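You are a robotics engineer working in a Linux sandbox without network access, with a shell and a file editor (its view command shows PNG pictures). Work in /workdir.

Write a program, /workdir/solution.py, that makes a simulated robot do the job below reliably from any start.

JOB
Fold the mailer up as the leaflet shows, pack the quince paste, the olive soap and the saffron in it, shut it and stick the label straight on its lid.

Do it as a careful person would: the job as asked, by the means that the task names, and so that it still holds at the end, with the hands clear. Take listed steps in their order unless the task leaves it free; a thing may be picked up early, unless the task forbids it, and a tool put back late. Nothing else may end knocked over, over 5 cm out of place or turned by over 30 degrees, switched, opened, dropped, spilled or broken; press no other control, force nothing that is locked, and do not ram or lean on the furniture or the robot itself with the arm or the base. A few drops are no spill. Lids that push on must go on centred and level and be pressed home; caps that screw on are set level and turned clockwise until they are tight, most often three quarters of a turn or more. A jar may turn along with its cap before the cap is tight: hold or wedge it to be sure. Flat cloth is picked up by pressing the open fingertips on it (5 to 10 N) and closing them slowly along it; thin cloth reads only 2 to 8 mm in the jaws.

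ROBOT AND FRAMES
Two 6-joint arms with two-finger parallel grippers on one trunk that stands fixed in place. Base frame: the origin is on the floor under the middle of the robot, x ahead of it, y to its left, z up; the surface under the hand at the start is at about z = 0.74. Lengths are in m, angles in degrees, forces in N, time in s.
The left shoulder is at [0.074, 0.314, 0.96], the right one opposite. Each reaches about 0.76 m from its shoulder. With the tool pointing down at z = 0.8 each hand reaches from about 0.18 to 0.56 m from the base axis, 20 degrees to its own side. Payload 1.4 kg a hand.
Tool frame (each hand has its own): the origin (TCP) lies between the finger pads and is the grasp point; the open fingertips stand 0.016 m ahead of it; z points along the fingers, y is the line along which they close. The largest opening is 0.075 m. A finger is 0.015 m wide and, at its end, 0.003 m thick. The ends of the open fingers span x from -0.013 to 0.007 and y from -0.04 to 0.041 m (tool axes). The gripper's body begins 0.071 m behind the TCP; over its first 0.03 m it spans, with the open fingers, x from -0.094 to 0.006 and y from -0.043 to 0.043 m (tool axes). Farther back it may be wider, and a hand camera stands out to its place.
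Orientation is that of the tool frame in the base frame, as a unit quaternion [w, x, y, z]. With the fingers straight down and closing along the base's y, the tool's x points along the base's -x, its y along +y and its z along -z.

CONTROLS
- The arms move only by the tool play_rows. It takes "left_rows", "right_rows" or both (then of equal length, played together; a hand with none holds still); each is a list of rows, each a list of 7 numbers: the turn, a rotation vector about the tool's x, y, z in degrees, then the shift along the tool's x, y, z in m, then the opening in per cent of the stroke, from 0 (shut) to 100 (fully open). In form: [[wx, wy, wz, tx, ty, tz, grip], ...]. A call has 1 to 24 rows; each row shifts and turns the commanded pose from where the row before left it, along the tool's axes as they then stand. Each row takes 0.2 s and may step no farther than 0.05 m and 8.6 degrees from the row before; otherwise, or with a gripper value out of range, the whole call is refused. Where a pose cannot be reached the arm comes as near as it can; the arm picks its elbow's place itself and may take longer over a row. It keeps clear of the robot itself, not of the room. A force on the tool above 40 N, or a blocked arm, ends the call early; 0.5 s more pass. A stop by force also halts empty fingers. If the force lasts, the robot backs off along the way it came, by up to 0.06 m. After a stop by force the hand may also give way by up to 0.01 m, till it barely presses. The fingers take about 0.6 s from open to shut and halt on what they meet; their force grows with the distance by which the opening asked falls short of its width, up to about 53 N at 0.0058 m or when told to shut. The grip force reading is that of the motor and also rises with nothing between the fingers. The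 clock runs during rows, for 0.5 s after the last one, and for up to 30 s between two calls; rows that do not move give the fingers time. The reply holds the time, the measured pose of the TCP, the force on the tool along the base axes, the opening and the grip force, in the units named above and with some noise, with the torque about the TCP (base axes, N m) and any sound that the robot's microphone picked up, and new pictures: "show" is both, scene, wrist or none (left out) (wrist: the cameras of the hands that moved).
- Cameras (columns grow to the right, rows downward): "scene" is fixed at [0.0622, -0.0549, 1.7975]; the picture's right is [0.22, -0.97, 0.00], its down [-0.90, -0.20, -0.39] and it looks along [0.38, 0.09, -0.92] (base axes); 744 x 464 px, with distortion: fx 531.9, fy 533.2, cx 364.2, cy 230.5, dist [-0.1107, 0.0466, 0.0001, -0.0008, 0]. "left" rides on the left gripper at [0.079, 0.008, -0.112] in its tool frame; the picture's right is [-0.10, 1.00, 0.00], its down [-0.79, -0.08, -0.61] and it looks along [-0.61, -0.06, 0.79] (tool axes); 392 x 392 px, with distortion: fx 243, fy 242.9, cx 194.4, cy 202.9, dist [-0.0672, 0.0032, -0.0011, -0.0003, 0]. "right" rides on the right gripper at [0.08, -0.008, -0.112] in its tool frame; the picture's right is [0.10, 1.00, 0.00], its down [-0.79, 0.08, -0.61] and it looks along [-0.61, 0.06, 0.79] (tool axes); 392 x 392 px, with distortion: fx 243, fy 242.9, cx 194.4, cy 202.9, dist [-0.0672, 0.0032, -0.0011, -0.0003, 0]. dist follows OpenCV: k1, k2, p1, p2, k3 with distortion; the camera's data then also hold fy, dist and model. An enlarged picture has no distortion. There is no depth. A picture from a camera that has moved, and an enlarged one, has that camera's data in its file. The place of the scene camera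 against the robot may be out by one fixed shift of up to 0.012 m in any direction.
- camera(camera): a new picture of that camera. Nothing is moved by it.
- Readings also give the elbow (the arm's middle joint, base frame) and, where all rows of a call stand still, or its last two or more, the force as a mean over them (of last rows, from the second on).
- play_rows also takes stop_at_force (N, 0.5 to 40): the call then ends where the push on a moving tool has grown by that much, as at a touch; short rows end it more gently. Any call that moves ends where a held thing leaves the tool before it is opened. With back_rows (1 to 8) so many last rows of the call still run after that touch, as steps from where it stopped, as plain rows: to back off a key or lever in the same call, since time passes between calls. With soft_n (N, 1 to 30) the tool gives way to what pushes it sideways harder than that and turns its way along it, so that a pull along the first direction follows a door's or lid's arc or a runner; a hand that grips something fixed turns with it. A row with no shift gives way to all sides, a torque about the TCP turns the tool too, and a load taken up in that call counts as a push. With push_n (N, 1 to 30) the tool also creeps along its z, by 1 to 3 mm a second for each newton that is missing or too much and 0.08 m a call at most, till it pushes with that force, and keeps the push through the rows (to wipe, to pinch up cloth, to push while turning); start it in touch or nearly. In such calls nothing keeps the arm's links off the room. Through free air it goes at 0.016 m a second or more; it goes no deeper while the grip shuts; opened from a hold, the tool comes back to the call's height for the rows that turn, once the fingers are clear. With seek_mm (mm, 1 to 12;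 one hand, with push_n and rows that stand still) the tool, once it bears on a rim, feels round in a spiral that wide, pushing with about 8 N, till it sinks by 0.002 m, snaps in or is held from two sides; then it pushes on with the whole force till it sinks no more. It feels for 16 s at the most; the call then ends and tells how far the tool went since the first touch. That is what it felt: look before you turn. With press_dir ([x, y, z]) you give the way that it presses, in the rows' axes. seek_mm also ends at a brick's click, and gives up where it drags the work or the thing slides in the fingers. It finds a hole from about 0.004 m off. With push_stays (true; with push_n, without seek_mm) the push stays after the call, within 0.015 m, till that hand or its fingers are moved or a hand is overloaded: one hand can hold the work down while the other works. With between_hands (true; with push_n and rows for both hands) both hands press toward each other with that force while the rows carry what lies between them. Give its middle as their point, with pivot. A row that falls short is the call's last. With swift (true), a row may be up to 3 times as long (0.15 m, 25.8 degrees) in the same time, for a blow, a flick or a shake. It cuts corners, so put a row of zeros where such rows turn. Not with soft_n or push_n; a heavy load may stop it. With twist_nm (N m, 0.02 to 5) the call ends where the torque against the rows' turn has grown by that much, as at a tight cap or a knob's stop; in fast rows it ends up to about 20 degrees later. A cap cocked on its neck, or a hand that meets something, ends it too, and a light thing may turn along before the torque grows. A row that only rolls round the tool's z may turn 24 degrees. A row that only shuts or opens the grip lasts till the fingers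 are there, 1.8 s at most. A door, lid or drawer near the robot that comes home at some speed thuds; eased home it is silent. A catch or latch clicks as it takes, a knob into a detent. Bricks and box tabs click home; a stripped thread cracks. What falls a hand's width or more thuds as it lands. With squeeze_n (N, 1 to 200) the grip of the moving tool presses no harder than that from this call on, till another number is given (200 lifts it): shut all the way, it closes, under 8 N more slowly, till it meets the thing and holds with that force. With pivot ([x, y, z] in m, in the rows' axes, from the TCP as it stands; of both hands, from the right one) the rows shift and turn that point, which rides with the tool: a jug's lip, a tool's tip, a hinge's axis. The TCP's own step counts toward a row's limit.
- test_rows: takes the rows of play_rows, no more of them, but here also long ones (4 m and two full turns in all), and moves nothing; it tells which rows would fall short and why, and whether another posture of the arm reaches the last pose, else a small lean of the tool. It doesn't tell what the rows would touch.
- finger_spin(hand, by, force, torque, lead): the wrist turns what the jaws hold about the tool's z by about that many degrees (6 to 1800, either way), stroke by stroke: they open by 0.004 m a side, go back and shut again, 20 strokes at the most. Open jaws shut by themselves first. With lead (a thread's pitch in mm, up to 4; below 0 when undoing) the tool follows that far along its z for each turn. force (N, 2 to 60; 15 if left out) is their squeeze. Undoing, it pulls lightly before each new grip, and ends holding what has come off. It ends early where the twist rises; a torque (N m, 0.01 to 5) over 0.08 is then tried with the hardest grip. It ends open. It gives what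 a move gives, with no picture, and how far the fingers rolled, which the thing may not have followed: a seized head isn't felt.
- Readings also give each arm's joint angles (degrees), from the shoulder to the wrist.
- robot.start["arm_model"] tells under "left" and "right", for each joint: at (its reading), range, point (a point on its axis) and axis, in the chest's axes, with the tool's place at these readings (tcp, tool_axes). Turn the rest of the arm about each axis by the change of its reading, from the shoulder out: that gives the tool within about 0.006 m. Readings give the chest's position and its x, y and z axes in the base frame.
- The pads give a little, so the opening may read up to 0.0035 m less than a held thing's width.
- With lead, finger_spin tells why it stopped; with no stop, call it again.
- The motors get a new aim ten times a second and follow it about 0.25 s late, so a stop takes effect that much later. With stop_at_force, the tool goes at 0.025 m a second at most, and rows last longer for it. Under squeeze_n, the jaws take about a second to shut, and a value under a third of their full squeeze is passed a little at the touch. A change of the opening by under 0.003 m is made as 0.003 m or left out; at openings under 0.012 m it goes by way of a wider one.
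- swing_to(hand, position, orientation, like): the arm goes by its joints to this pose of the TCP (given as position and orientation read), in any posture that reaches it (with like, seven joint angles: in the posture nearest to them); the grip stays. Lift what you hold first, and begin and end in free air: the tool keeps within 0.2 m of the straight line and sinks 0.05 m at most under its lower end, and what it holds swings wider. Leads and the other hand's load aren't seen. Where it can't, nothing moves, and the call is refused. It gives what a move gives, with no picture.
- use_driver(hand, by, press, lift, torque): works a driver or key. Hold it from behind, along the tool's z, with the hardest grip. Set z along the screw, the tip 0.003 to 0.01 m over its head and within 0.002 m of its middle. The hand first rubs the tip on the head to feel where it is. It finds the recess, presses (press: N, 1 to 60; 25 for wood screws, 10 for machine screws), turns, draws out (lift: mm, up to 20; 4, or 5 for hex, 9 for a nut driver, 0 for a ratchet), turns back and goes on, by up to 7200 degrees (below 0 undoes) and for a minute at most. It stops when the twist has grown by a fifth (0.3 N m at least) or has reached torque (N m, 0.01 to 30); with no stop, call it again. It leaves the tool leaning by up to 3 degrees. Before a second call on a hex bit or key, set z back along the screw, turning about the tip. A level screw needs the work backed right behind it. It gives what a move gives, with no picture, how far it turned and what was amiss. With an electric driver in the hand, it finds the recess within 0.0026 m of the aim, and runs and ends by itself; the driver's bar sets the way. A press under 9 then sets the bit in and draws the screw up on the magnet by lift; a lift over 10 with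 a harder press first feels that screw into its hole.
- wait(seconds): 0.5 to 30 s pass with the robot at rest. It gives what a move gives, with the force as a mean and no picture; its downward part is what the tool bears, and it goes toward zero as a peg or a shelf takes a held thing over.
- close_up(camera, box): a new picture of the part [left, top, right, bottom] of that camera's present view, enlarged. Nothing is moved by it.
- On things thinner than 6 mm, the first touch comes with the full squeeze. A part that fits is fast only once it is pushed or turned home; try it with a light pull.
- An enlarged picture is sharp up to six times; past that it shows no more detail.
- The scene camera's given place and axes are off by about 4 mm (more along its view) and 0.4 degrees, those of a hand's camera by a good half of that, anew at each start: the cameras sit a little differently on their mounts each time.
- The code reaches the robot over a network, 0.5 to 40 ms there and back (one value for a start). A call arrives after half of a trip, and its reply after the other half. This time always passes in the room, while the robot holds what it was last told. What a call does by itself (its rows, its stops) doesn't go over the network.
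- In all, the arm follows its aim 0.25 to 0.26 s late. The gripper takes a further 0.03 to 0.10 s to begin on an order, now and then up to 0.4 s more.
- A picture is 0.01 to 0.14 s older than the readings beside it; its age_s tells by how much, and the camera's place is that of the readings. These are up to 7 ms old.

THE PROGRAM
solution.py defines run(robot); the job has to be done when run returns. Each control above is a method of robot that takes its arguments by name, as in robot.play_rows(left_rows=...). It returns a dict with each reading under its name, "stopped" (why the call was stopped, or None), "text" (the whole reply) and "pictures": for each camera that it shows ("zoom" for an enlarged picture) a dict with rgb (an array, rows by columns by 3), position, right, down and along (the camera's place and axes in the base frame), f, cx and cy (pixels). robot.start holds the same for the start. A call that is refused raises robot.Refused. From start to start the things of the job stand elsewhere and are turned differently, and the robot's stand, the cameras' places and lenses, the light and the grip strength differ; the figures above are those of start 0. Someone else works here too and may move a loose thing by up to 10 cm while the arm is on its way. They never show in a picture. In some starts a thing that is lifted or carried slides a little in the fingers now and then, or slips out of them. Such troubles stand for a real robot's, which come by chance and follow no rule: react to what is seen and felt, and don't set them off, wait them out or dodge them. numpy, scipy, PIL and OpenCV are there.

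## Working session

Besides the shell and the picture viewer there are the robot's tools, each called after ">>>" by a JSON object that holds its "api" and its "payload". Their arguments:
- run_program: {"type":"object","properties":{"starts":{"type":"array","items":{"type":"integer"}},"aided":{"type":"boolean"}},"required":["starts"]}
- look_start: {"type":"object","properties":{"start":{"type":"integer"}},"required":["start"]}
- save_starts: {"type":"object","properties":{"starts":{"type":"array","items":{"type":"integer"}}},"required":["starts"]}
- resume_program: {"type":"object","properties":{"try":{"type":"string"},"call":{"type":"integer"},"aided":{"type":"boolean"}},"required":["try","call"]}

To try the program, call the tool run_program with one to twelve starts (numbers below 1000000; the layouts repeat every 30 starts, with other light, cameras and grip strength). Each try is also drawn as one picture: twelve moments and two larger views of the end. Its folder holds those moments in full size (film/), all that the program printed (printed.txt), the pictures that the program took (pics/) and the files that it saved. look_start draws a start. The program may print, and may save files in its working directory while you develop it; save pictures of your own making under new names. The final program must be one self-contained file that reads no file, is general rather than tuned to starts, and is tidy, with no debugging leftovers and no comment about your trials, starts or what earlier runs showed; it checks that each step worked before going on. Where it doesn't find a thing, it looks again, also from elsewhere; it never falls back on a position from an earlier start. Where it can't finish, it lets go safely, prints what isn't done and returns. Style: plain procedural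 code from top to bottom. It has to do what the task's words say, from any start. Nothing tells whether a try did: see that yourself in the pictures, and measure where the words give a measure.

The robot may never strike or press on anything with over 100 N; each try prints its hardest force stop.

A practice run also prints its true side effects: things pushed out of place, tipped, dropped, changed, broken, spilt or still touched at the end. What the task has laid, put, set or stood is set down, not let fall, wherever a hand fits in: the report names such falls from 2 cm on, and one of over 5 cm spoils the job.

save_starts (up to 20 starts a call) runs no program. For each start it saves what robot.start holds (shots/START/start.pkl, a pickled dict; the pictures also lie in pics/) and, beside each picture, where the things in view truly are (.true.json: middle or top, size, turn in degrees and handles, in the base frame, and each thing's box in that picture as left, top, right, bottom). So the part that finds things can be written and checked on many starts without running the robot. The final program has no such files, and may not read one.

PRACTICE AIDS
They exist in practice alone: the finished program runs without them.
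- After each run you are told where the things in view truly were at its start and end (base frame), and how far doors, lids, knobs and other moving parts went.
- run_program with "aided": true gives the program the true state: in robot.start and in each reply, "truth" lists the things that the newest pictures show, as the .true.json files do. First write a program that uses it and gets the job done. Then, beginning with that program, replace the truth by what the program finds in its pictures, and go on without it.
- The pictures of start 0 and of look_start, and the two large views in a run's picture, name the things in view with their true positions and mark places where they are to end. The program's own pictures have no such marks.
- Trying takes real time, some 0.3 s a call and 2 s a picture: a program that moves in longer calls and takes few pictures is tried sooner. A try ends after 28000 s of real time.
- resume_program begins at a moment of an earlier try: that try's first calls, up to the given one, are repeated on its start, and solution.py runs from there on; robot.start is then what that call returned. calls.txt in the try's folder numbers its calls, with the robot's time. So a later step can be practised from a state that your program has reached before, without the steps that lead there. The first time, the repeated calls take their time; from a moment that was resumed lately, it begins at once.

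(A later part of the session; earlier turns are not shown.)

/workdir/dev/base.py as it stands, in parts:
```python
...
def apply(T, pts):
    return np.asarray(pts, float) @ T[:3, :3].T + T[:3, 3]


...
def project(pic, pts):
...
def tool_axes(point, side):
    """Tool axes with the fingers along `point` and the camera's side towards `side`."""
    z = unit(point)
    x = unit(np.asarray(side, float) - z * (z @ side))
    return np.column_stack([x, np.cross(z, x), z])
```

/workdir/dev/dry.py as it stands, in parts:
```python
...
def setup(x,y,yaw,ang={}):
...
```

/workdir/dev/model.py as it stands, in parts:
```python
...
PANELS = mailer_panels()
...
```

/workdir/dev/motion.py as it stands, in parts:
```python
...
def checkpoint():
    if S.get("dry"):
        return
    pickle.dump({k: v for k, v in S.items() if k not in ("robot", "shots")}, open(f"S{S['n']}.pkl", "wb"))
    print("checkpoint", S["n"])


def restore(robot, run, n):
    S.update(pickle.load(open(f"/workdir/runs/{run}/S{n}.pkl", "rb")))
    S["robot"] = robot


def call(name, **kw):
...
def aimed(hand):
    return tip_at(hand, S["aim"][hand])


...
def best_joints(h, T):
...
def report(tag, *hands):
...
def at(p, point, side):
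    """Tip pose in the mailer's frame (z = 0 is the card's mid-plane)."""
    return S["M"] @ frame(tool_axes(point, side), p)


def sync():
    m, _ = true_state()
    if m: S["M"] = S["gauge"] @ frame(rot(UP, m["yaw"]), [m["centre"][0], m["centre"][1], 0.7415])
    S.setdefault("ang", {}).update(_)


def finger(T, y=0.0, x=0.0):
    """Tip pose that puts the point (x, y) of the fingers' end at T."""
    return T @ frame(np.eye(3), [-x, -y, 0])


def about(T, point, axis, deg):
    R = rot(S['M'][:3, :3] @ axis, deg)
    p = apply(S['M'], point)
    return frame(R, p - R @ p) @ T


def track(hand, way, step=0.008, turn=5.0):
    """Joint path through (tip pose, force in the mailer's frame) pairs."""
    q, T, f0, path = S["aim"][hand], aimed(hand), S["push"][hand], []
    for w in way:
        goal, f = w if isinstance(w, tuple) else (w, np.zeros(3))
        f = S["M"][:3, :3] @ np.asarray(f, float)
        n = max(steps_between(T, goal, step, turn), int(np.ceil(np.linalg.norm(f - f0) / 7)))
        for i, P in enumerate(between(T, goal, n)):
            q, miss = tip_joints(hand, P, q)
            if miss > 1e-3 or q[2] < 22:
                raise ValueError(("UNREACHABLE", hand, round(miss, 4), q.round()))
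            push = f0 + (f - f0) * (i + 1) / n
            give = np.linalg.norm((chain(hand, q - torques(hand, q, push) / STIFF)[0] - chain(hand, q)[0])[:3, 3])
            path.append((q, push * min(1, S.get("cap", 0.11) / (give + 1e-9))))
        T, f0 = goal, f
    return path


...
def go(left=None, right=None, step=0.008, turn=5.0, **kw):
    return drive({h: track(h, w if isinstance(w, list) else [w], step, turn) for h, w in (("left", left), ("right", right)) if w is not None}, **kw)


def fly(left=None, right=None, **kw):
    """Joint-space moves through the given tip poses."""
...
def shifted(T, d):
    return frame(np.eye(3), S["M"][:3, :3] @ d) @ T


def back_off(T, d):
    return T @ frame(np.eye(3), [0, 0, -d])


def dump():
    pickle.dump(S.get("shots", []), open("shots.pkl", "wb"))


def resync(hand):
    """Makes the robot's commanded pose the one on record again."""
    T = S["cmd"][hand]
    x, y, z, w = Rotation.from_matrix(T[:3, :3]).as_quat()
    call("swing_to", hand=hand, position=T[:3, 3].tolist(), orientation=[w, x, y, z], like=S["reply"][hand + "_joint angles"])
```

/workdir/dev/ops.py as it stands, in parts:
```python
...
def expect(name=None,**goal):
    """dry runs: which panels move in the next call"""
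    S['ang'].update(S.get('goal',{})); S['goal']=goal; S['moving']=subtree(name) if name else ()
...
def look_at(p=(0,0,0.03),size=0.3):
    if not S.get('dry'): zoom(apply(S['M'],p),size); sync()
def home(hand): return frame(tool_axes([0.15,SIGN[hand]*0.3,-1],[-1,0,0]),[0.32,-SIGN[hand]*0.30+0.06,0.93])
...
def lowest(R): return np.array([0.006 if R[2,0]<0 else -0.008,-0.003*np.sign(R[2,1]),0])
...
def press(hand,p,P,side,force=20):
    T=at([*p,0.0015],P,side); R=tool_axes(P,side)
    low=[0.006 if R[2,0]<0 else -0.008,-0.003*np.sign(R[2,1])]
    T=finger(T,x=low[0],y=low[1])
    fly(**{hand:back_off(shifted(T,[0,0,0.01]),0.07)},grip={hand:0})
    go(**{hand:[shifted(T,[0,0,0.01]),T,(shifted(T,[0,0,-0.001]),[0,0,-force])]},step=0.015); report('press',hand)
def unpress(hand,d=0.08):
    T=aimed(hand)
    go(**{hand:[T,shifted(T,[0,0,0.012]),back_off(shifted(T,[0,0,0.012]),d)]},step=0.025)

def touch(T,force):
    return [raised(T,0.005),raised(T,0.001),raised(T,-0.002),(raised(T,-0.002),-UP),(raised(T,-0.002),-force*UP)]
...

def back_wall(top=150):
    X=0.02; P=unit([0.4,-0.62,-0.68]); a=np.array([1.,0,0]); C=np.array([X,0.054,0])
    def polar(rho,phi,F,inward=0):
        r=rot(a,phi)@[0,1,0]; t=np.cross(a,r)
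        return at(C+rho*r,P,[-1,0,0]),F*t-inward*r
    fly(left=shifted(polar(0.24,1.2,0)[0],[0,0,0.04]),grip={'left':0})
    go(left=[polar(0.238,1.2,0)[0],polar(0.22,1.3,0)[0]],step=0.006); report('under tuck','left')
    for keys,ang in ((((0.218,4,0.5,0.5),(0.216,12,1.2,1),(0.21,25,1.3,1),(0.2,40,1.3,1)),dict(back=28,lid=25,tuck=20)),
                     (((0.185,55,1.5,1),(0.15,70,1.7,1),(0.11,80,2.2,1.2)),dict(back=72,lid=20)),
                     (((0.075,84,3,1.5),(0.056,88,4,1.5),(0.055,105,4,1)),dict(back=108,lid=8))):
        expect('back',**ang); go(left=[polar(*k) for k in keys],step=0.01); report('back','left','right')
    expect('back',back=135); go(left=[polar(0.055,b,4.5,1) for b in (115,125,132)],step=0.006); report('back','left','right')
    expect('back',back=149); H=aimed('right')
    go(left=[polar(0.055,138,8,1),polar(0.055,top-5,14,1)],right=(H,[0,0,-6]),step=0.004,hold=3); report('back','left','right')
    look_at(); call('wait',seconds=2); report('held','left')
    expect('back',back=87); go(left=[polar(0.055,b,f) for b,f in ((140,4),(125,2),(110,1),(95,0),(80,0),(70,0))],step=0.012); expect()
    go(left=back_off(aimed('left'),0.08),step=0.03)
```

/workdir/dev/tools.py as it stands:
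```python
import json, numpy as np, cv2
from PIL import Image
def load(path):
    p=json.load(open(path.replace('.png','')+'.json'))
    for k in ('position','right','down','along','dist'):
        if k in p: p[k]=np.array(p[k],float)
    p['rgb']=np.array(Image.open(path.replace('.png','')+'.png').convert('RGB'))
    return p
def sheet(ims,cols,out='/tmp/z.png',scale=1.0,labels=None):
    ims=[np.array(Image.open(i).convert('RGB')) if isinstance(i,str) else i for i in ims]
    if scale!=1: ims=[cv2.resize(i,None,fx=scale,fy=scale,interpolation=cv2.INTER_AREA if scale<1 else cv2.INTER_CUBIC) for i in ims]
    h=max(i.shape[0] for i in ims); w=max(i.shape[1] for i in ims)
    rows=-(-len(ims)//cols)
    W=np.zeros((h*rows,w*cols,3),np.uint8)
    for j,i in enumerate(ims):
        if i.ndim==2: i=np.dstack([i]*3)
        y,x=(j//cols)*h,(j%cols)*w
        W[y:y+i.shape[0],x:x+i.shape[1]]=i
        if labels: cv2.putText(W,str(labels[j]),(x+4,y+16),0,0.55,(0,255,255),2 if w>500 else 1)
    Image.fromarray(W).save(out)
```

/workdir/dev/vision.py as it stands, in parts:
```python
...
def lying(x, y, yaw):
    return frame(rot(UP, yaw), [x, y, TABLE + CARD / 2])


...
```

>>> {"api": "resume_program", "payload": {"try": "027_start10", "call": 51, "aided": true}}

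```text
start 10: the program ran to its end; ended at 159 s after 53 calls; force stops 0; side effects: none; picture: runs/034_start10/film.png
truly, at the start (base frame, m): mailer middle [0.517, 0.128, 0.741], turned 13.0 degrees; quince paste middle [0.433, 0.536, 0.749], turned 103.0 degrees; mailer inside top [0.516, 0.132, 0.743], turned 13.0 degrees; olive soap middle [0.586, 0.528, 0.749], turned -175.0 degrees; saffron middle [0.407, -0.254, 0.748], turned -112.0 degrees; label middle [0.505, -0.18, 0.815], turned -90.0 degrees; mailer left inner wall middle [0.325, 0.085, 0.741], turned to 0.0 degrees (shut 90.0, open 0.0); mailer left wall top middle [0.359, 0.092, 0.741], turned to 0.0 degrees (shut 90.0, open 0.0); mailer left lid wing middle [0.376, 0.272, 0.741], turned to 0.0 degrees (shut 90.0, open 0.0); mailer left front ear middle [0.425, 0.02, 0.741], turned to -0.0 degrees (shut 90.0, open 0.0); mailer left back ear middle [0.387, 0.186, 0.741], turned to 0.0 degrees (shut 90.0, open 0.0); mailer left outer wall middle [0.394, 0.1, 0.741], turned to -0.0 degrees (shut 90.0, open 0.0); mailer lid middle [0.479, 0.295, 0.741], turned to -0.0 degrees (shut 90.0, open 0.0); mailer tuck flap middle [0.462, 0.374, 0.741], turned to -0.0 degrees (shut 90.0, open 0.0); mailer back wall middle [0.498, 0.212, 0.741], turned to -0.0 degrees (shut 90.0, open 0.0); mailer front wall middle [0.536, 0.044, 0.741], turned to 0.0 degrees (shut 90.0, open 0.0)
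truly, at the end (base frame, m): mailer middle [0.423, 0.057, 0.742], turned 7.0 degrees; quince paste middle [0.433, 0.536, 0.749], turned 103.0 degrees; mailer inside top [0.423, 0.061, 0.743], turned 7.0 degrees; olive soap middle [0.586, 0.528, 0.749], turned -175.0 degrees; saffron middle [0.407, -0.254, 0.748], turned -112.0 degrees; label middle [0.505, -0.18, 0.815], turned -90.0 degrees; mailer back wall middle [0.412, 0.143, 0.742], turned to -0.0 degrees (shut 90.0, open 0.0); mailer left back ear middle [0.3, 0.127, 0.742], turned to 0.0 degrees (shut 90.0, open 0.0); mailer lid middle [0.402, 0.227, 0.742], turned to 0.0 degrees (shut 90.0, open 0.0); mailer left lid wing middle [0.297, 0.214, 0.742], turned to 0.3 degrees (shut 90.0, open 0.0); mailer left outer wall middle [0.298, 0.041, 0.742], turned to 0.0 degrees (shut 90.0, open 0.0); mailer right back ear middle [0.525, 0.155, 0.742], turned to 0.5 degrees (shut 90.0, open 0.0); mailer right lid wing middle [0.507, 0.24, 0.742], turned to 0.4 degrees (shut 90.0, open 0.0); mailer left wall top middle [0.262, 0.037, 0.741], turned to -0.8 degrees (shut 90.0, open 0.0); mailer tuck flap middle [0.392, 0.307, 0.742], turned to 0.1 degrees (shut 90.0, open 0.0); mailer front wall middle [0.434, -0.029, 0.742], turned to 0.1 degrees (shut 90.0, open 0.0)
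truly, parts that move: mailer left inner wall turns from 90 (shut) to 0 (open) degrees: 0 at the start, -0.6 to 0 on the way, -0.6 at the end; mailer left wall top turns from 90 (shut) to 0 (open) degrees: 0 at the start, -0.8 to 0 on the way, -0.8 at the end; mailer left lid wing turns from 90 (shut) to 0 (open) degrees: 0 at the start, 0 to 0.3 on the way, 0.3 at the end; mailer left front ear turns from 90 (shut) to 0 (open) degrees: -0 at the start, -0 to 0.2 on the way, 0.2 at the end; mailer left back ear turns from 90 (shut) to 0 (open) degrees: 0 at the start, 0 to 0 on the way, 0 at the end; mailer left outer wall turns from 90 (shut) to 0 (open) degrees: -0 at the start, -0 to -0 on the way, 0 at the end; mailer lid turns from 90 (shut) to 0 (open) degrees: -0 at the start, -0 to 0.1 on the way, 0 at the end; mailer tuck flap turns from 90 (shut) to 0 (open) degrees: -0 at the start, -0 to 0.1 on the way, 0.1 at the end
54 press |r p[-26, 166, 8] e[-1, -1, 4] F[-2, -1, 6] |M [402, 32, 742] 7 t0 
call 57 stopped: stopped in row 1 (right hand): the arm was blocked (hand on something outside); the commanded pose is now the measured one
8 d 0.089 rot 13.5 [-0.   4.   1.4  6.   2.4 -1.1] [ 1.9  0.4 11.2] [-0.  0.  0.] dt 0.7 [-25.8 165.2   8. ]
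10 d 0.105 rot 16.3 [-0.1  4.7  1.9  7.5  2.9 -1.4] [ 0.6 -3.7 15.3] [ 0.2 -0.   0. ] dt 0.7 [-26.7 165.7   7.6]
12 stop 1.2 [ 0.4  0.3 -0.2]
62 press |r p[-36, -26, 6] e[-2, -1, 2] F[-1, -1, 8] |M [402, 32, 741] 7 t0 
call 70 stopped: stopped in row 1 (right hand): the arm was blocked; the commanded pose is now the measured one
18 d 0.128 rot 25.1 [ 0.   5.3  2.  15.7  8.3 -3.8] [-1.8 -1.5 23.2] [ 0.2 -0.1 -0.1] dt 0.7 [-39.9 -25.5   4.8]
20 d 0.141 rot 27.6 [ 0.   5.8  2.4 17.2  9.2 -4.3] [-1.9 -3.4 24.1] [ 0.2 -0.1 -0.1] dt 0.7 [-39.8 -25.4   4.4]
22 stop 1.2 [ 0.1 -0.3  0.8]
75 press |r p[-24, 3, 3] e[0, 0, 2] F[5, 2, 11] |M [423, 55, 741] 7 t0 
call 88 stopped: stopped in row 1 (right hand): the arm was blocked (hand on something outside); the commanded pose is now the measured one
28 d 0.104 rot 13.1 [-0.2  8.6  4.  -1.8  5.7 -0.6] [ 0.1 -0.4 29.8] [ 0.1  0.  -0.1] dt 0.7 [-27.6   2.1  -0. ]
30 d 0.111 rot 14.0 [-0.1  9.2  4.4 -2.   6.1 -0.7] [ 0.3  0.  32.7] [ 0.1  0.  -0.1] dt 0.7 [-27.3   1.5  -0.3]
32 stop 1.0 [0.2 0.3 0.8]
93 press |r p[-26, 102, 6] e[-1, 0, 3] F[2, 3, 8] |M [423, 55, 742] 7 t0 
call 101 stopped: stopped in row 1 (right hand): the arm was blocked (hand on something outside); the commanded pose is now the measured one
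18 d 0.132 rot 20.7 [-0.4  7.5  3.6  7.   3.  -1.2] [-1.2 -2.8 21.3] [0.2 0.  0.1] dt 0.7 [-27.5 103.2   6.4]
20 d 0.142 rot 22.3 [-0.2  8.3  3.9  7.9  3.4 -1.2] [-1.5 -0.5 23.4] [ 0.1 -0.1 -0.1] dt 0.7 [-26.9 101.3   5.1]
22 stop 1.2 [1.4 2.1 2.2]
```

```bash
cd /workdir; sed -i 's|S.get("cap", 0.11)|S.get("cap", 0.09)|' dev/motion.py
cat > /tmp/lay.py <<'E'
import sys; sys.path.insert(0,'/workdir/dev')
from vision import *
from tools import *
import glob
def top(s):
    pic=load(glob.glob(f'shots/{s}/pics/*scene.png')[0])
    xs=np.arange(0.85,0.1,-0.0025); ys=np.arange(0.7,-0.55,-0.0025)
    y,x=np.meshgrid(ys,xs); px=project(pic,np.stack([x,y,0*x+0.74],-1)).astype(np.float32)
    im=cv2.remap(pic['rgb'],px[...,0],px[...,1],cv2.INTER_LINEAR)
    P=lambda p: np.int32(np.c_[(0.7-p[:,1])/0.0025,(0.85-p[:,0])/0.0025])
    M=lying(*map(float,sys.argv[1:4]))
    for k,p in PANELS.items(): cv2.polylines(im,[P(apply(M,[(*x,0) for x in p[3]]))],True,(0,255,0))
    return im
for s in range(30):
    t=json.load(open(glob.glob(f'shots/{s}/pics/*scene.true.json')[0])); t=t if isinstance(t,list) else t['things']
    d={x['name']:x for x in t}
    print(s,*[f"{n[:6]} {d[n]['centre'][0]:.2f},{d[n]['centre'][1]:.2f},{d[n].get('yaw',0):.0f};" if n in d else n+'?' for n in ('mailer','label feeder','quince paste','olive soap','saffron')])
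ss=[int(a) for a in sys.argv[4:]]
sheet([top(s) for s in ss],3,labels=ss)
E
python3 /tmp/lay.py 0.39 0.07 -45 7 9 25 15 16 27 14 10 1
```

```text
0 mailer 0.37,0.07,-60; label  0.57,-0.26,-104; quince 0.47,0.50,112; olive  0.62,0.39,-141; saffro 0.46,-0.21,3;
1 mailer 0.40,0.13,-77; label feeder? quince 0.31,0.43,76; olive  0.46,0.45,165; saffro 0.42,-0.29,39;
2 mailer 0.40,0.12,-80; label feeder? quince 0.58,0.34,77; olive  0.40,0.44,170; saffro 0.29,-0.08,166;
3 mailer 0.43,0.11,-88; label feeder? quince 0.65,0.28,179; olive  0.44,0.50,53; saffro 0.40,-0.26,33;
4 mailer 0.35,0.15,-87; label feeder? quince 0.46,0.59,134; olive  0.69,0.49,-177; saffro 0.42,-0.21,-7;
5 mailer 0.45,0.13,-75; label feeder? quince 0.45,0.40,-35; olive  0.31,0.34,73; saffro 0.47,-0.23,127;
6 mailer 0.38,0.10,-94; label feeder? quince 0.38,0.47,48; olive  0.54,0.48,96; saffro 0.35,-0.19,175;
7 mailer 0.35,0.09,-142; label feeder? quince 0.30,0.40,37; olive  0.28,0.49,162; saffro 0.32,-0.18,162;
8 mailer 0.43,0.04,-146; label feeder? quince 0.49,0.39,-111; olive  0.39,0.23,-50; saffro 0.46,-0.37,71;
9 mailer 0.32,0.09,-98; label feeder? quince 0.29,0.39,115; olive  0.53,0.37,-94; saffro 0.37,-0.19,154;
10 mailer 0.52,0.13,13; label feeder? quince 0.43,0.54,103; olive  0.59,0.53,-175; saffro 0.41,-0.25,-112;
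11 mailer 0.42,0.13,136; label feeder? quince 0.52,0.44,110; olive  0.34,0.37,-62; saffro 0.43,-0.28,112;
12 mailer 0.47,0.11,-109; label feeder? quince 0.40,0.33,9; olive  0.69,0.34,132; saffro 0.43,-0.28,-123;
13 mailer 0.45,0.16,-136; label feeder? quince 0.42,0.51,-128; olive  0.41,0.39,118; saffro 0.28,-0.30,-97;
14 mailer 0.51,0.04,-157; label  0.46,-0.33,-72; quince 0.43,0.25,-124; olive  0.58,0.30,-40; saffro 0.33,-0.20,109;
15 mailer 0.41,-0.03,-9; label feeder? quince 0.33,0.42,145; olive  0.26,0.28,-21; saffro 0.27,-0.20,-16;
16 mailer 0.42,0.08,-98; label  0.45,-0.22,-74; quince 0.35,0.53,-54; olive  0.51,0.41,-149; saffro 0.61,-0.17,-33;
17 mailer 0.45,0.04,-90; label feeder? quince 0.47,0.47,80; olive  0.56,0.32,-5; saffro 0.64,-0.16,13;
18 mailer 0.39,0.11,-113; label feeder? quince 0.39,0.38,5; olive  0.58,0.37,-111; saffro 0.28,-0.17,-94;
19 mailer 0.45,0.06,-102; label feeder? quince 0.46,0.40,-130; olive  0.69,0.20,-26; saffro 0.70,-0.12,51;
20 mailer 0.42,0.08,-74; label feeder? quince 0.51,0.51,19; olive  0.65,0.37,179; saffro 0.45,-0.23,137;
21 mailer 0.41,0.08,-107; label feeder? quince 0.58,0.26,-57; olive  0.44,0.37,-78; saffro 0.36,-0.28,75;
22 mailer 0.47,0.16,141; label feeder? quince 0.41,0.43,112; olive  0.52,0.50,166; saffro 0.47,-0.16,-166;
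23 mailer 0.47,0.08,78; label feeder? quince 0.36,0.50,-158; olive  0.33,0.38,-135; saffro 0.30,-0.18,-117;
24 mailer 0.42,0.11,-126; label feeder? quince 0.33,0.29,-84; olive  0.48,0.40,9; saffro 0.33,-0.28,58;
25 mailer 0.35,0.05,-58; label feeder? quince 0.22,0.32,-96; olive  0.45,0.32,20; saffro 0.39,-0.24,13;
26 mailer 0.46,-0.03,-94; label feeder? quince 0.43,0.30,-39; olive  0.68,0.24,-159; saffro 0.58,-0.21,-109;
27 mailer 0.37,0.16,3; label  0.51,-0.19,-111; quince 0.34,0.50,130; olive  0.50,0.48,-92; saffro 0.26,-0.00,-96;
28 mailer 0.43,0.01,-95; label feeder? quince 0.45,0.29,173; olive  0.54,0.35,-106; saffro 0.36,-0.37,-146;
29 mailer 0.31,0.13,-91; label feeder? quince 0.50,0.34,84; olive  0.36,0.44,100; saffro 0.36,-0.17,60;
```

View /tmp/z.png

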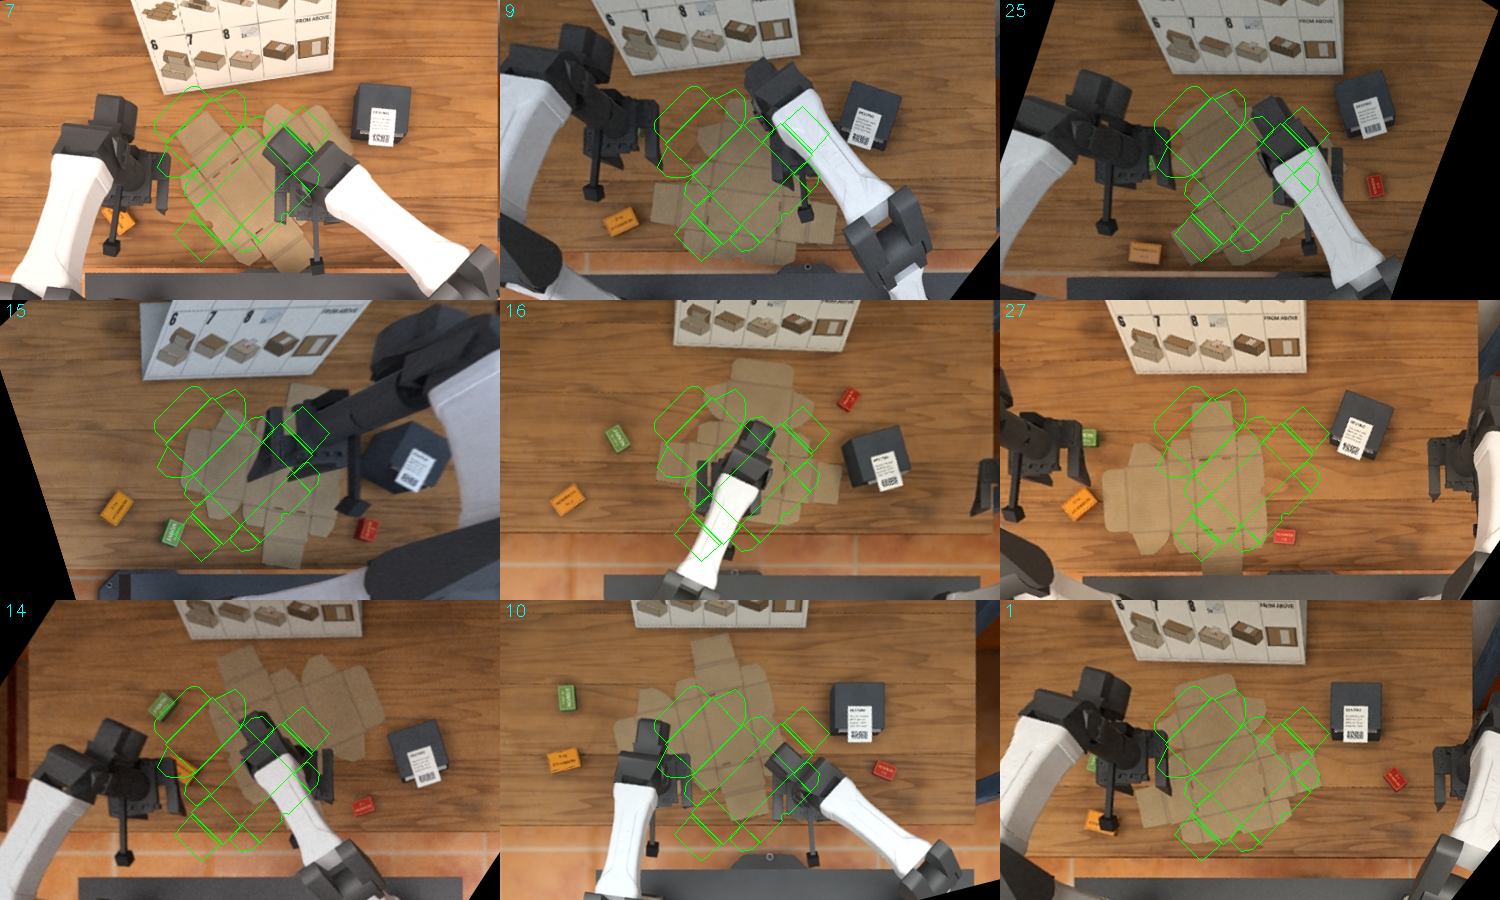

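```bash
cd /workdir; for r in 019_start28 020_start28 021_start28 024_start16 028_start10; do echo == $r; grep -E -A1 "down|rolled|rest" runs/$r/printed.txt | grep -v '^--' | cut -c1-170 | head -24; done; grep -l "gap" runs/*/printed.txt
```

```text
== 019_start28
== 020_start28
== 021_start28
== 024_start16
33 wingL down |l p[-114, 185, 4] e[0, -1, 3] F[1, 1, 21] |M [402, 101, 742] -92 t0 
  gap 0.0514 12.8
35 wingL rolled |l p[-100, 187, 27] e[1, 2, 6] F[-2, -3, 20] |M [402, 102, 742] -92 t0 wingL:41
  gap 0.0511 11.3
38 wingL rest |M [401, 100, 742] -92 t0 wingL:13
40 innerL down |l p[-200, 7, 3] e[0, 2, 2] F[4, 0, 23] |M [401, 100, 742] -92 t0 wingL:13
  gap 0.0641 10.6
42 innerL rolled |l p[-191, 7, 27] e[-4, 1, 5] F[-3, -1, 19] |M [401, 102, 742] -92 t0 innerL:42 wingL:13
  gap 0.059 12.7
45 innerL rest |M [402, 94, 742] -92 t0 innerL:15 wingL:13
48 innerR down |r p[202, 6, 3] e[2, 0, 3] F[-4, -2, 22] |M [402, 94, 742] -92 t0 innerL:15
  gap 0.0595 14.8
50 innerR rolled |r p[170, 9, 6] e[-18, 3, -16] F[-2, 1, 13] |M [401, 90, 742] -91 t0 innerL:15
  gap 0.0 0.0
53 innerR rest |M [402, 92, 742] -92 t0 innerL:15
55 front down |r p[33, -95, 5] e[-1, -5, 3] F[1, -1, 21] |M [402, 92, 742] -92 t0 innerL:15
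  gap 0.0708 7.9
57 front rolled |r p[29, -66, 15] e[-5, 12, -7] F[-1, 2, 16] |M [400, 91, 742] -92 t0 
  gap 0.0283 0.0
60 front rest |M [400, 91, 742] -92 t0 innerL:15
checkpoint 61
    expect(); T=aimed('left'); go(left=shifted(T,[-0.1,0,0.03]),step=0.03); unpress('right'); fly(left=home('left'),right=home('right')); look_at(); report('back rest')
                               ~~^^^^^^^^^^^^^^^^^^^^^^^^^^^^^^^^^^^^^^^^^
== 028_start10
0 down tip [-125.4    0.2] edge [-118.3    0. ] F [0. 0. 1.] 0.0
edge tip [-105.2    0.3] edge [-118.3    0. ] F [-0. -9.  6.] 0.0
-5 down tip [-127.     0.1] edge [-118.3    0.6] F [ 0. -1.  9.] 0.5
edge tip [-86.9   0.5] edge [-118.3    0.6] F [-2. -5.  7.] 0.5
15 down tip [-128.9    0.4] edge [-118.3    0.3] F [-2. -1. 11.] 0.3
edge tip [-71.9   2.2] edge [-118.3   -0. ] F [-3. -2.  2.] -0.0
runs/018_start28/printed.txt
runs/023_start16/printed.txt
runs/024_start16/printed.txt
```

```bash
cd /workdir; cat >> dev/ops.py <<'E'

def roll(hand,name,along,length,side,lean=0.0,angle=44,squeeze=16,inward=7,down=22,tilt=0.05,turn=4):
    _,point,axis,_=PANELS[name]
    a=np.array([*axis,0.]); u=np.cross(UP,a); e=np.abs(a); p=np.array([*point,0.])+along*e
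    P=lean*e-UP-tilt*u
    R=tool_axes(P,side); low=lowest(R)[0] if lean else -0.001
    T=lambda gap,z: finger(at(p+u*(gap/2-0.0005)+z*UP,P,side),x=low)
    wide=min(length+0.011,0.075); inner=-np.sign(R[:,1]@u)
    fly(**{hand:T(wide-0.002,0.03)},grip={hand:wide/0.00075})
    S['contact'][hand]=np.array([low,0,0])
    go(**{hand:touch(T(wide-0.002,0.002),12)}); report(name+' down',hand)
    B=T(length,0)
    r=go(**{hand:[(B,-12*UP)]},grip={hand:0},squeeze_n=8,hold=2); g0=r[hand+'_opening']
    S['contact'][hand]=np.array([low,inner*length/4,0])
    r=go(**{hand:[(B,-down*UP-inward*u)]},squeeze_n=squeeze,hold=2); g1=r[hand+'_opening']
    S['contact'][hand]=np.array([low,inner*(length/2+0.002),0])
    expect(name,**{name:angle})
    load=lambda b: np.interp(b,[10,40],[1,0.5])*(-down*UP-inward*u)
    r=go(**{hand:[(about(B,p-0.002*u,a,b),load(b)) for b in np.linspace(0,angle,round(angle/turn)+1)]},hold=3); report(name+' rolled',hand); print('  gap',g0,g1,r[hand+'_opening'],r[hand+'_grasp_force'])
    held=r[hand+'_opening']>length-0.009
    if not S.get('dry'): look_at(p,0.2); report('held')
    expect(name,**{name:20})
    go(**{hand:[about(T(length+0.008,0.003),p,a,angle)]},grip={hand:100},squeeze_n=200,hold=1); S['contact'][hand]=np.zeros(3)
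    fly(**{hand:about(T(length+0.008,0.05),p,a,angle/2)}); expect()
    return held
E
cat > /tmp/d1.py <<'E'
import sys; sys.path.insert(0,'/workdir/dev')
from dry import *
from ops import *
setup(*map(float,sys.argv[1:4]))
S['aim']['left']=best_joints('left',home('left'))[0]
roll('left','tuck',0,0.0589,[-1,0,0])
roll('left','front',-0.045,0.0643,[-1,0,0])
E
python3 /tmp/d1.py 0.414 0.03 7;  python3 /tmp/d1.py 0.42 0.08 0
cat > solution.py <<'E'
import sys,time
sys.path.insert(0,'/workdir/dev')
from ops import *
from vision import *
def run(robot):
    restore(robot,'027_start10',51); np.set_printoptions(precision=1,suppress=True); S['ang']={}
    try:
        fly(left=home('left'))
        for sq,inw in ((8,0),(12,0),(12,5),(16,7),(22,8)):
            print(sq,inw); roll('left','tuck',0,0.0589,[-1,0,0],angle=16,squeeze=sq,inward=inw); sync()
        for sq,inw in ((8,0),(12,0),(12,5),(16,7),(22,8)):
            print(sq,inw); roll('left','front',-0.045,0.0643,[-1,0,0],angle=16,squeeze=sq,inward=inw); sync()
    finally: dump()
E
```

```text
-- tuck down
-- tuck rolled
  gap 0.0749 0.0749 0.0749 0.0
-- front down
-- front rolled
  gap 0.0749 0.0749 0.0749 0.0
-- tuck down
-- tuck rolled
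  gap 0.0749 0.0749 0.0749 0.0
-- front down
-- front rolled
  gap 0.0749 0.0749 0.0749 0.0
```

>>> {"api": "resume_program", "payload": {"try": "027_start10", "call": 51, "aided": true}}

```text
start 10: the program ran to its end; ended at 214 s after 81 calls; force stops 0; side effects: none; picture: runs/035_start10/film.png
truly, at the start (base frame, m): mailer middle [0.517, 0.128, 0.741], turned 13.0 degrees; quince paste middle [0.433, 0.536, 0.749], turned 103.0 degrees; mailer inside top [0.516, 0.132, 0.743], turned 13.0 degrees; olive soap middle [0.586, 0.528, 0.749], turned -175.0 degrees; saffron middle [0.407, -0.254, 0.748], turned -112.0 degrees; label middle [0.505, -0.18, 0.815], turned -90.0 degrees; mailer left inner wall middle [0.325, 0.085, 0.741], turned to 0.0 degrees (shut 90.0, open 0.0); mailer left wall top middle [0.359, 0.092, 0.741], turned to 0.0 degrees (shut 90.0, open 0.0); mailer left lid wing middle [0.376, 0.272, 0.741], turned to 0.0 degrees (shut 90.0, open 0.0); mailer left front ear middle [0.425, 0.02, 0.741], turned to -0.0 degrees (shut 90.0, open 0.0); mailer left back ear middle [0.387, 0.186, 0.741], turned to 0.0 degrees (shut 90.0, open 0.0); mailer left outer wall middle [0.394, 0.1, 0.741], turned to -0.0 degrees (shut 90.0, open 0.0); mailer lid middle [0.479, 0.295, 0.741], turned to -0.0 degrees (shut 90.0, open 0.0); mailer tuck flap middle [0.462, 0.374, 0.741], turned to -0.0 degrees (shut 90.0, open 0.0); mailer back wall middle [0.498, 0.212, 0.741], turned to -0.0 degrees (shut 90.0, open 0.0); mailer front wall middle [0.536, 0.044, 0.741], turned to 0.0 degrees (shut 90.0, open 0.0)
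truly, at the end (base frame, m): mailer middle [0.399, 0.071, 0.742], turned 4.0 degrees; quince paste middle [0.433, 0.536, 0.749], turned 103.0 degrees; olive soap middle [0.586, 0.528, 0.749], turned -175.0 degrees; saffron middle [0.407, -0.254, 0.748], turned -112.0 degrees; label middle [0.505, -0.18, 0.815], turned -90.0 degrees; mailer front wall middle [0.406, -0.015, 0.742], turned to 0.5 degrees (shut 90.0, open 0.0); mailer left front ear middle [0.293, -0.023, 0.742], turned to 0.3 degrees (shut 90.0, open 0.0); mailer left outer wall middle [0.274, 0.061, 0.742], turned to 0.1 degrees (shut 90.0, open 0.0); mailer left wall top middle [0.238, 0.059, 0.742], turned to -0.1 degrees (shut 90.0, open 0.0); mailer right front ear middle [0.519, -0.005, 0.742], turned to 0.1 degrees (shut 90.0, open 0.0); mailer left inner wall middle [0.203, 0.056, 0.742], turned to -0.0 degrees (shut 90.0, open 0.0); mailer back wall middle [0.393, 0.157, 0.742], turned to -0.2 degrees (shut 90.0, open 0.0); mailer left back ear middle [0.279, 0.147, 0.742], turned to 0.1 degrees (shut 90.0, open 0.0); mailer right outer wall middle [0.525, 0.081, 0.742], turned to 0.1 degrees (shut 90.0, open 0.0); mailer right wall top middle [0.561, 0.083, 0.742], turned to 0.0 degrees (shut 90.0, open 0.0); mailer right back ear middle [0.506, 0.165, 0.742], turned to 0.0 degrees (shut 90.0, open 0.0)
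truly, parts that move: mailer left inner wall turns from 90 (shut) to 0 (open) degrees: 0 at the start, 0 to 0 on the way, -0 at the end; mailer left wall top turns from 90 (shut) to 0 (open) degrees: 0 at the start, -0.1 to 0 on the way, -0.1 at the end; mailer left lid wing turns from 90 (shut) to 0 (open) degrees: 0 at the start, 0 to 0.2 on the way, 0.2 at the end; mailer left front ear turns from 90 (shut) to 0 (open) degrees: -0 at the start, -0 to 0.3 on the way, 0.3 at the end; mailer left back ear turns from 90 (shut) to 0 (open) degrees: 0 at the start, 0 to 0.1 on the way, 0.1 at the end; mailer left outer wall turns from 90 (shut) to 0 (open) degrees: -0 at the start, -0 to 0.2 on the way, 0.1 at the end; mailer lid turns from 90 (shut) to 0 (open) degrees: -0 at the start, -0.2 to -0 on the way, -0 at the end; mailer tuck flap turns from 90 (shut) to 0 (open) degrees: -0 at the start, -0 to 19.9 on the way, 4.4 at the end
8 0
54 tuck down |l p[-2, 258, 2] e[-1, 1, 2] F[1, -2, 16] |M [402, 32, 742] 7 t0 
57 tuck rolled |l p[-3, 254, 11] e[-2, 3, 2] F[-2, 3, 23] |M [402, 34, 742] 7 t0 tuck:16
  gap 0.0608 0.0608 0.0603 5.0
58 held |M [402, 34, 742] 7 t0 tuck:16
12 0
62 tuck down |l p[-1, 258, 2] e[0, 1, 1] F[0, -1, 16] |M [402, 34, 742] 7 t0 
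65 tuck rolled |l p[-2, 255, 11] e[-1, 4, 3] F[-1, 3, 23] |M [401, 37, 742] 7 t0 tuck:17
  gap 0.0603 0.0598 0.059 8.8
66 held |M [401, 37, 742] 7 t0 tuck:17
12 5
70 tuck down |l p[-1, 259, 2] e[0, 1, 2] F[-1, -2, 17] |M [401, 37, 742] 7 t0 tuck:2
73 tuck rolled |l p[-2, 256, 11] e[-1, 5, 2] F[-3, 7, 22] |M [401, 40, 742] 7 t0 tuck:17
  gap 0.0598 0.0593 0.0585 6.9
74 held |M [401, 40, 742] 7 t0 tuck:17
16 7
78 tuck down |l p[-1, 259, 1] e[0, 2, 1] F[1, -1, 16] |M [401, 40, 742] 7 t0 tuck:3
81 tuck rolled |l p[-2, 256, 11] e[-1, 5, 2] F[0, 9, 23] |M [401, 42, 742] 7 t0 tuck:19
  gap 0.0593 0.0588 0.0582 11.5
82 held |M [401, 42, 742] 7 t0 tuck:19
22 8
86 tuck down |l p[-2, 259, 2] e[-1, 1, 2] F[-1, -2, 16] |M [401, 41, 742] 7 t0 tuck:3
89 tuck rolled |l p[-2, 257, 11] e[-1, 5, 2] F[-1, 10, 23] |M [401, 43, 742] 7 t0 tuck:20
  gap 0.0593 0.0559 0.0559 21.5
90 held |M [401, 43, 742] 7 t0 tuck:20
8 0
94 front down |l p[-49, -90, 2] e[-3, 0, 2] F[-1, 3, 15] |M [400, 40, 742] 7 t0 
97 front rolled |l p[-47, -87, 11] e[-1, -3, 2] F[0, -2, 19] |M [400, 39, 742] 7 t0 front:15
  gap 0.0614 0.0614 0.0614 4.7
98 held |M [400, 39, 742] 7 t0 front:15
12 0
102 front down |l p[-48, -90, 1] e[-2, 0, 1] F[-4, 6, 15] |M [400, 40, 742] 7 t0 
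105 front rolled |l p[-46, -87, 11] e[0, -3, 2] F[1, -4, 19] |M [400, 39, 742] 7 t0 front:15
  gap 0.0616 0.0614 0.0614 16.3
106 held |M [400, 39, 742] 7 t0 front:15
12 5
110 front down |l p[-48, -90, 2] e[-2, 0, 2] F[0, 2, 16] |M [400, 40, 742] 6 t0 
113 front rolled |l p[-47, -85, 10] e[-1, -1, 1] F[1, -7, 18] |M [400, 40, 742] 6 t0 front:15
  gap 0.0637 0.0611 0.0611 8.8
114 held |M [400, 40, 742] 6 t0 front:15
16 7
118 front down |l p[-46, -91, 1] e[0, -1, 1] F[-2, 4, 17] |M [400, 45, 742] 6 t0 
121 front rolled |l p[-46, -80, 10] e[0, 4, 0] F[3, -8, 16] |M [399, 51, 741] 6 t0 front:14
  gap 0.0634 0.0616 0.0601 14.2
122 held |M [399, 51, 741] 6 t0 front:14
22 8
126 front down |l p[-47, -90, 1] e[-1, 0, 1] F[-2, 4, 15] |M [399, 56, 742] 5 t0 
129 front rolled |l p[-46, -67, 6] e[0, 17, -4] F[1, -4, 13] |M [399, 66, 742] 5 t0 
  gap 0.0632 0.0525 0.0177 0.1
130 held |M [399, 66, 742] 5 t0
```

```bash
cd /workdir; sed -i 's/angle=44,squeeze=16,inward=7,down=22/angle=55,squeeze=12,inward=1,down=22/' dev/ops.py
cat > solution.py <<'E'
import sys,time
sys.path.insert(0,'/workdir/dev')
from ops import *
from vision import *
def run(robot):
    restore(robot,'027_start10',51); np.set_printoptions(precision=1,suppress=True); S['ang']={}
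    try:
        fly(left=home('left'))
        roll('left','front',-0.045,0.0643,[-1,0,0]); sync()
        roll('left','tuck',0,0.0589,[-1,0,0]); fly(left=home('left')); look_at((0,0.1,0),0.4); report('rest'); checkpoint()
        fly(right=home('right'))
        press('right',(-0.04,-0.025),[0.45,0.7,-0.55],[-1,0,0],14)
        back_wall(); unpress('right'); fly(left=home('left'),right=home('right')); look_at(size=0.4); report('rest'); checkpoint()
    finally: dump()
E
```

```text
(no output)
```

>>> {"api": "resume_program", "payload": {"try": "027_start10", "call": 51, "aided": true}}

```text
start 10: the program ran to its end; ended at 178 s after 36 calls; force stops 0; side effects: none; picture: runs/036_start10/film.png
truly, at the start (base frame, m): mailer middle [0.517, 0.128, 0.741], turned 13.0 degrees; quince paste middle [0.433, 0.536, 0.749], turned 103.0 degrees; mailer inside top [0.516, 0.132, 0.743], turned 13.0 degrees; olive soap middle [0.586, 0.528, 0.749], turned -175.0 degrees; saffron middle [0.407, -0.254, 0.748], turned -112.0 degrees; label middle [0.505, -0.18, 0.815], turned -90.0 degrees; mailer left inner wall middle [0.325, 0.085, 0.741], turned to 0.0 degrees (shut 90.0, open 0.0); mailer left wall top middle [0.359, 0.092, 0.741], turned to 0.0 degrees (shut 90.0, open 0.0); mailer left lid wing middle [0.376, 0.272, 0.741], turned to 0.0 degrees (shut 90.0, open 0.0); mailer left front ear middle [0.425, 0.02, 0.741], turned to -0.0 degrees (shut 90.0, open 0.0); mailer left back ear middle [0.387, 0.186, 0.741], turned to 0.0 degrees (shut 90.0, open 0.0); mailer left outer wall middle [0.394, 0.1, 0.741], turned to -0.0 degrees (shut 90.0, open 0.0); mailer lid middle [0.479, 0.295, 0.741], turned to -0.0 degrees (shut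 90.0, open 0.0); mailer tuck flap middle [0.462, 0.374, 0.741], turned to -0.0 degrees (shut 90.0, open 0.0); mailer back wall middle [0.498, 0.212, 0.741], turned to -0.0 degrees (shut 90.0, open 0.0); mailer front wall middle [0.536, 0.044, 0.741], turned to 0.0 degrees (shut 90.0, open 0.0)
truly, at the end (base frame, m): mailer middle [0.404, 0.04, 0.741], turned 6.0 degrees; quince paste middle [0.433, 0.536, 0.749], turned 103.0 degrees; mailer inside top [0.404, 0.043, 0.743], turned 6.0 degrees; olive soap middle [0.586, 0.528, 0.749], turned -175.0 degrees; saffron middle [0.407, -0.254, 0.748], turned -112.0 degrees; label middle [0.505, -0.18, 0.815], turned -90.0 degrees; mailer tuck flap middle [0.395, 0.126, 0.894], turned to -2.8 degrees (shut 90.0, open 0.0); mailer left lid wing middle [0.288, 0.132, 0.815], turned to -1.1 degrees (shut 90.0, open 0.0); mailer lid middle [0.393, 0.143, 0.815], turned to 82.8 degrees (shut 90.0, open 0.0); mailer left front ear middle [0.3, -0.057, 0.742], turned to 0.0 degrees (shut 90.0, open 0.0); label feeder middle [0.546, -0.18, 0.777], turned -90.0 degrees; mailer front wall middle [0.413, -0.046, 0.742], turned to 0.1 degrees (shut 90.0, open 0.0); mailer right lid wing middle [0.499, 0.154, 0.815], turned to -1.2 degrees (shut 90.0, open 0.0); mailer left back ear middle [0.282, 0.11, 0.752], turned to 0.0 degrees (shut 90.0, open 0.0); mailer back wall middle [0.395, 0.124, 0.753], turned to 19.9 degrees (shut 90.0, open 0.0); mailer left outer wall middle [0.279, 0.026, 0.742], turned to 0.1 degrees (shut 90.0, open 0.0)
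truly, parts that move: mailer left inner wall turns from 90 (shut) to 0 (open) degrees: 0 at the start, 0 to 0 on the way, -0 at the end; mailer left wall top turns from 90 (shut) to 0 (open) degrees: 0 at the start, 0 to 0 on the way, -0 at the end; mailer left lid wing turns from 90 (shut) to 0 (open) degrees: 0 at the start, -8.6 to 0.1 on the way, -1.1 at the end; mailer left front ear turns from 90 (shut) to 0 (open) degrees: -0 at the start, -0 to -0 on the way, 0 at the end; mailer left back ear turns from 90 (shut) to 0 (open) degrees: 0 at the start, 0 to 0 on the way, 0 at the end; mailer left outer wall turns from 90 (shut) to 0 (open) degrees: -0 at the start, -0 to 0.1 on the way, 0.1 at the end; mailer lid turns from 90 (shut) to 0 (open) degrees: -0 at the start, -0.1 to 140.6 on the way, 82.8 at the end; mailer tuck flap turns from 90 (shut) to 0 (open) degrees: -0 at the start, -23.9 to 55.2 on the way, -2.8 at the end
54 front down |l p[-51, -87, 2] e[-5, 3, 2] F[1, -1, 14] |M [402, 32, 742] 7 t0 
57 front rolled |l p[-50, -60, 5] e[-4, 11, -22] F[-1, -1, 5] |M [402, 35, 742] 7 t0 
  gap 0.0567 0.0559 0.0 15.6
58 held |M [402, 35, 742] 7 t0 
62 tuck down |l p[-2, 258, 2] e[-1, 1, 2] F[1, -1, 16] |M [403, 38, 742] 6 t0 
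65 tuck rolled |l p[-2, 244, 27] e[-1, 4, 2] F[-3, 5, 13] |M [403, 40, 742] 7 t0 tuck:55
  gap 0.059 0.059 0.0546 9.0
66 held |M [403, 40, 742] 7 t0 tuck:55
70 rest |M [403, 40, 742] 7 t0 tuck:25
checkpoint 70
73 press |r p[-37, -28, 6] e[-3, -3, 2] F[1, 0, 14] |M [403, 40, 741] 7 t0 
75 under tuck |l p[21, 273, 6] e[1, -1, 1] F[2, 2, -3] |M [403, 40, 741] 7 t0 tuck:25
76 back |l p[20, 207, 130] e[0, -1, 1] F[-3, 3, -2] |r p[-37, -28, 6] e[-3, -3, 2] F[0, 0, 14] |M [403, 40, 742] 6 t0 back:26 lid:14 tuck:35
77 back |l p[18, 70, 109] e[-2, -3, 1] F[-1, 3, 3] |r p[-37, -28, 7] e[-3, -2, 2] F[0, 1, 15] |M [404, 39, 741] 6 t0 back:53 lid:62 tuck:26
78 back |l p[19, 29, 60] e[-1, -11, 7] F[-1, 3, 3] |r p[-38, -28, 6] e[-3, -3, 2] F[1, 0, 14] |M [404, 39, 741] 6 t0 back:46 lid:125 tuck:20
79 back |l p[22, 6, 51] e[2, -11, 10] F[0, 2, 5] |r p[-37, -28, 6] e[-3, -2, 2] F[0, 0, 14] |M [404, 39, 741] 6 t0 back:38 lid:137 tuck:6
80 back |l p[19, -5, 37] e[-1, -14, 6] F[2, 1, 9] |r p[-36, -28, 7] e[-1, -3, 3] F[-3, -6, 5] |M [404, 39, 741] 6 t0 back:47 lid:141 tuck:-24 wingL:-7 wingR:-7
82 held |l p[18, -4, 37] e[-1, -15, 6] F[3, 1, 9] |M [404, 39, 741] 6 t0 back:47 lid:141 tuck:-24 wingL:-9 wingR:-8
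87 rest |M [404, 40, 741] 6 t0 back:20 lid:83 tuck:-3
checkpoint 87
```

```bash
cd /workdir; python3 - <<'E'
s=open('dev/ops.py').read()
a=s.index('def back_wall'); b=s.index('def roll(')
s=s[:a]+'''def back_wall(top=150):
    X=0.02; a=np.array([1.,0,0]); C=np.array([X,0.054,0])
    def polar(rho,phi,F,inward=0,steep=0.55):
        r=rot(a,phi)@[0,1,0]; t=np.cross(a,r)
        return at(C+rho*r,[0.4,-0.75,-steep],[-1,0,0]),F*t-inward*r
    fly(left=shifted(polar(0.245,1.2,0)[0],[0,0,0.04]),grip={'left':0})
    go(left=[polar(0.24,1.5,0)[0],polar(0.22,1.6,0)[0]],step=0.008); report('under tuck','left')
    for keys,ang in ((((0.218,4,0.5,0.5),(0.216,12,1.2,1),(0.21,25,1.3,1),(0.2,38,1.3,1)),dict(back=26,lid=14,tuck=35)),
                     (((0.16,38,1.6,1),(0.12,34,2,1.5)),dict(back=35,lid=25,tuck=25)),
                     (((0.08,27,2.5,2),(0.054,24,2.5,2)),dict(back=40,lid=30,tuck=25)),
                     (((0.054,40,4,1),(0.054,60,4.5,1)),dict(back=65,lid=12,tuck=25)),
                     (((0.054,80,4.5,1,0.6),(0.054,100,4.5,1,0.7)),dict(back=105,lid=10))):
        expect('back',**ang); go(left=[polar(*k) for k in keys],step=0.01); report('back','left','right')
    expect('back',back=135); go(left=[polar(0.055,b,4.5,1,0.8) for b in (115,125,132)],step=0.006); report('back','left','right')
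    expect('back',back=149); H=aimed('right')
    go(left=[polar(0.055,138,8,1,0.8),polar(0.055,top-5,14,1,0.8)],right=(H,[0,0,-6]),step=0.004,hold=3); report('back','left','right')
    look_at(); call('wait',seconds=2); report('held','left')
    expect('back',back=87); go(left=[polar(0.055,b,f,0,0.7) for b,f in ((140,4),(125,2),(110,1),(95,0),(80,0),(70,0))],step=0.012); expect()
    go(left=back_off(aimed('left'),0.08),step=0.03)

'''+s[b:]
s=s.replace('''    B=T(length,0)
    r=go(**{hand:[(B,-12*UP)]},grip={hand:0},squeeze_n=8,hold=2); g0=r[hand+'_opening']
    S['contact'][hand]=np.array([low,inner*length/4,0])
''','''    B=T(length,0)
    S['contact'][hand]=np.array([low,inner*length/4,0])
    r=go(**{hand:[(B,-14*UP)]},grip={hand:0},squeeze_n=8,hold=2); g0=r[hand+'_opening']
''').replace("T(wide-0.002,0.03)","T(wide-0.007,0.03)").replace("touch(T(wide-0.002,0.002),12)","touch(T(wide-0.007,0.002),12)")
open('dev/ops.py','w').write(s)
E
cat > /tmp/d1.py <<'E'
import sys; sys.path.insert(0,'/workdir/dev')
from dry import *
from ops import *
setup(*map(float,sys.argv[1:4]),dict(tuck=25,front=24))
S['aim']['left']=best_joints('left',home('left'))[0]
press('right',(-0.04,-0.025),[0.45,0.7,-0.55],[-1,0,0],14)
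back_wall()
E
python3 /tmp/d1.py 0.414 0.04 7
cat > solution.py <<'E'
import sys,time
sys.path.insert(0,'/workdir/dev')
from ops import *
from vision import *
def run(robot):
    restore(robot,'036_start10',70); np.set_printoptions(precision=1,suppress=True); S['ang']={}
    try:
        roll('left','front',-0.045,0.0643,[-1,0,0]); fly(left=home('left')); look_at((0,0.1,0),0.4); report('rest'); checkpoint()
        fly(right=home('right'))
        press('right',(-0.04,-0.025),[0.45,0.7,-0.55],[-1,0,0],14)
        back_wall(); unpress('right'); fly(left=home('left'),right=home('right')); look_at(size=0.4); report('rest'); checkpoint()
    finally: dump()
E
```

```text
   [8 rows] r.body/front:-5
-- press
   [6 rows] r.body/front:-5
   [8 rows] r.body/front:-5
-- under tuck
   [15 rows] r.body/front:-5
-- back
   [10 rows] r.body/front:-5
-- back
   [8 rows] r.body/front:-5
-- back
   [4 rows] r.body/front:-5
-- back
   [4 rows] r.body/front:-5
-- back
   [7 rows] r.body/front:-5 r.body/lid:2 r.body/tuck:-13 r.body/wingL:2 r.motor/tuck:-16 r.wrist/tuck:4
-- back
   [7 rows] r.body/front:-5 r.fin1/lid:-12 r.fin1/tuck:-6 r.body/lid:-16 r.body/tuck:-16 r.body/wingL:-6 r.motor/tuck:-11
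-- back
-- held
   [11 rows] r.body/front:-5
   [3 rows] r.body/front:-5
```

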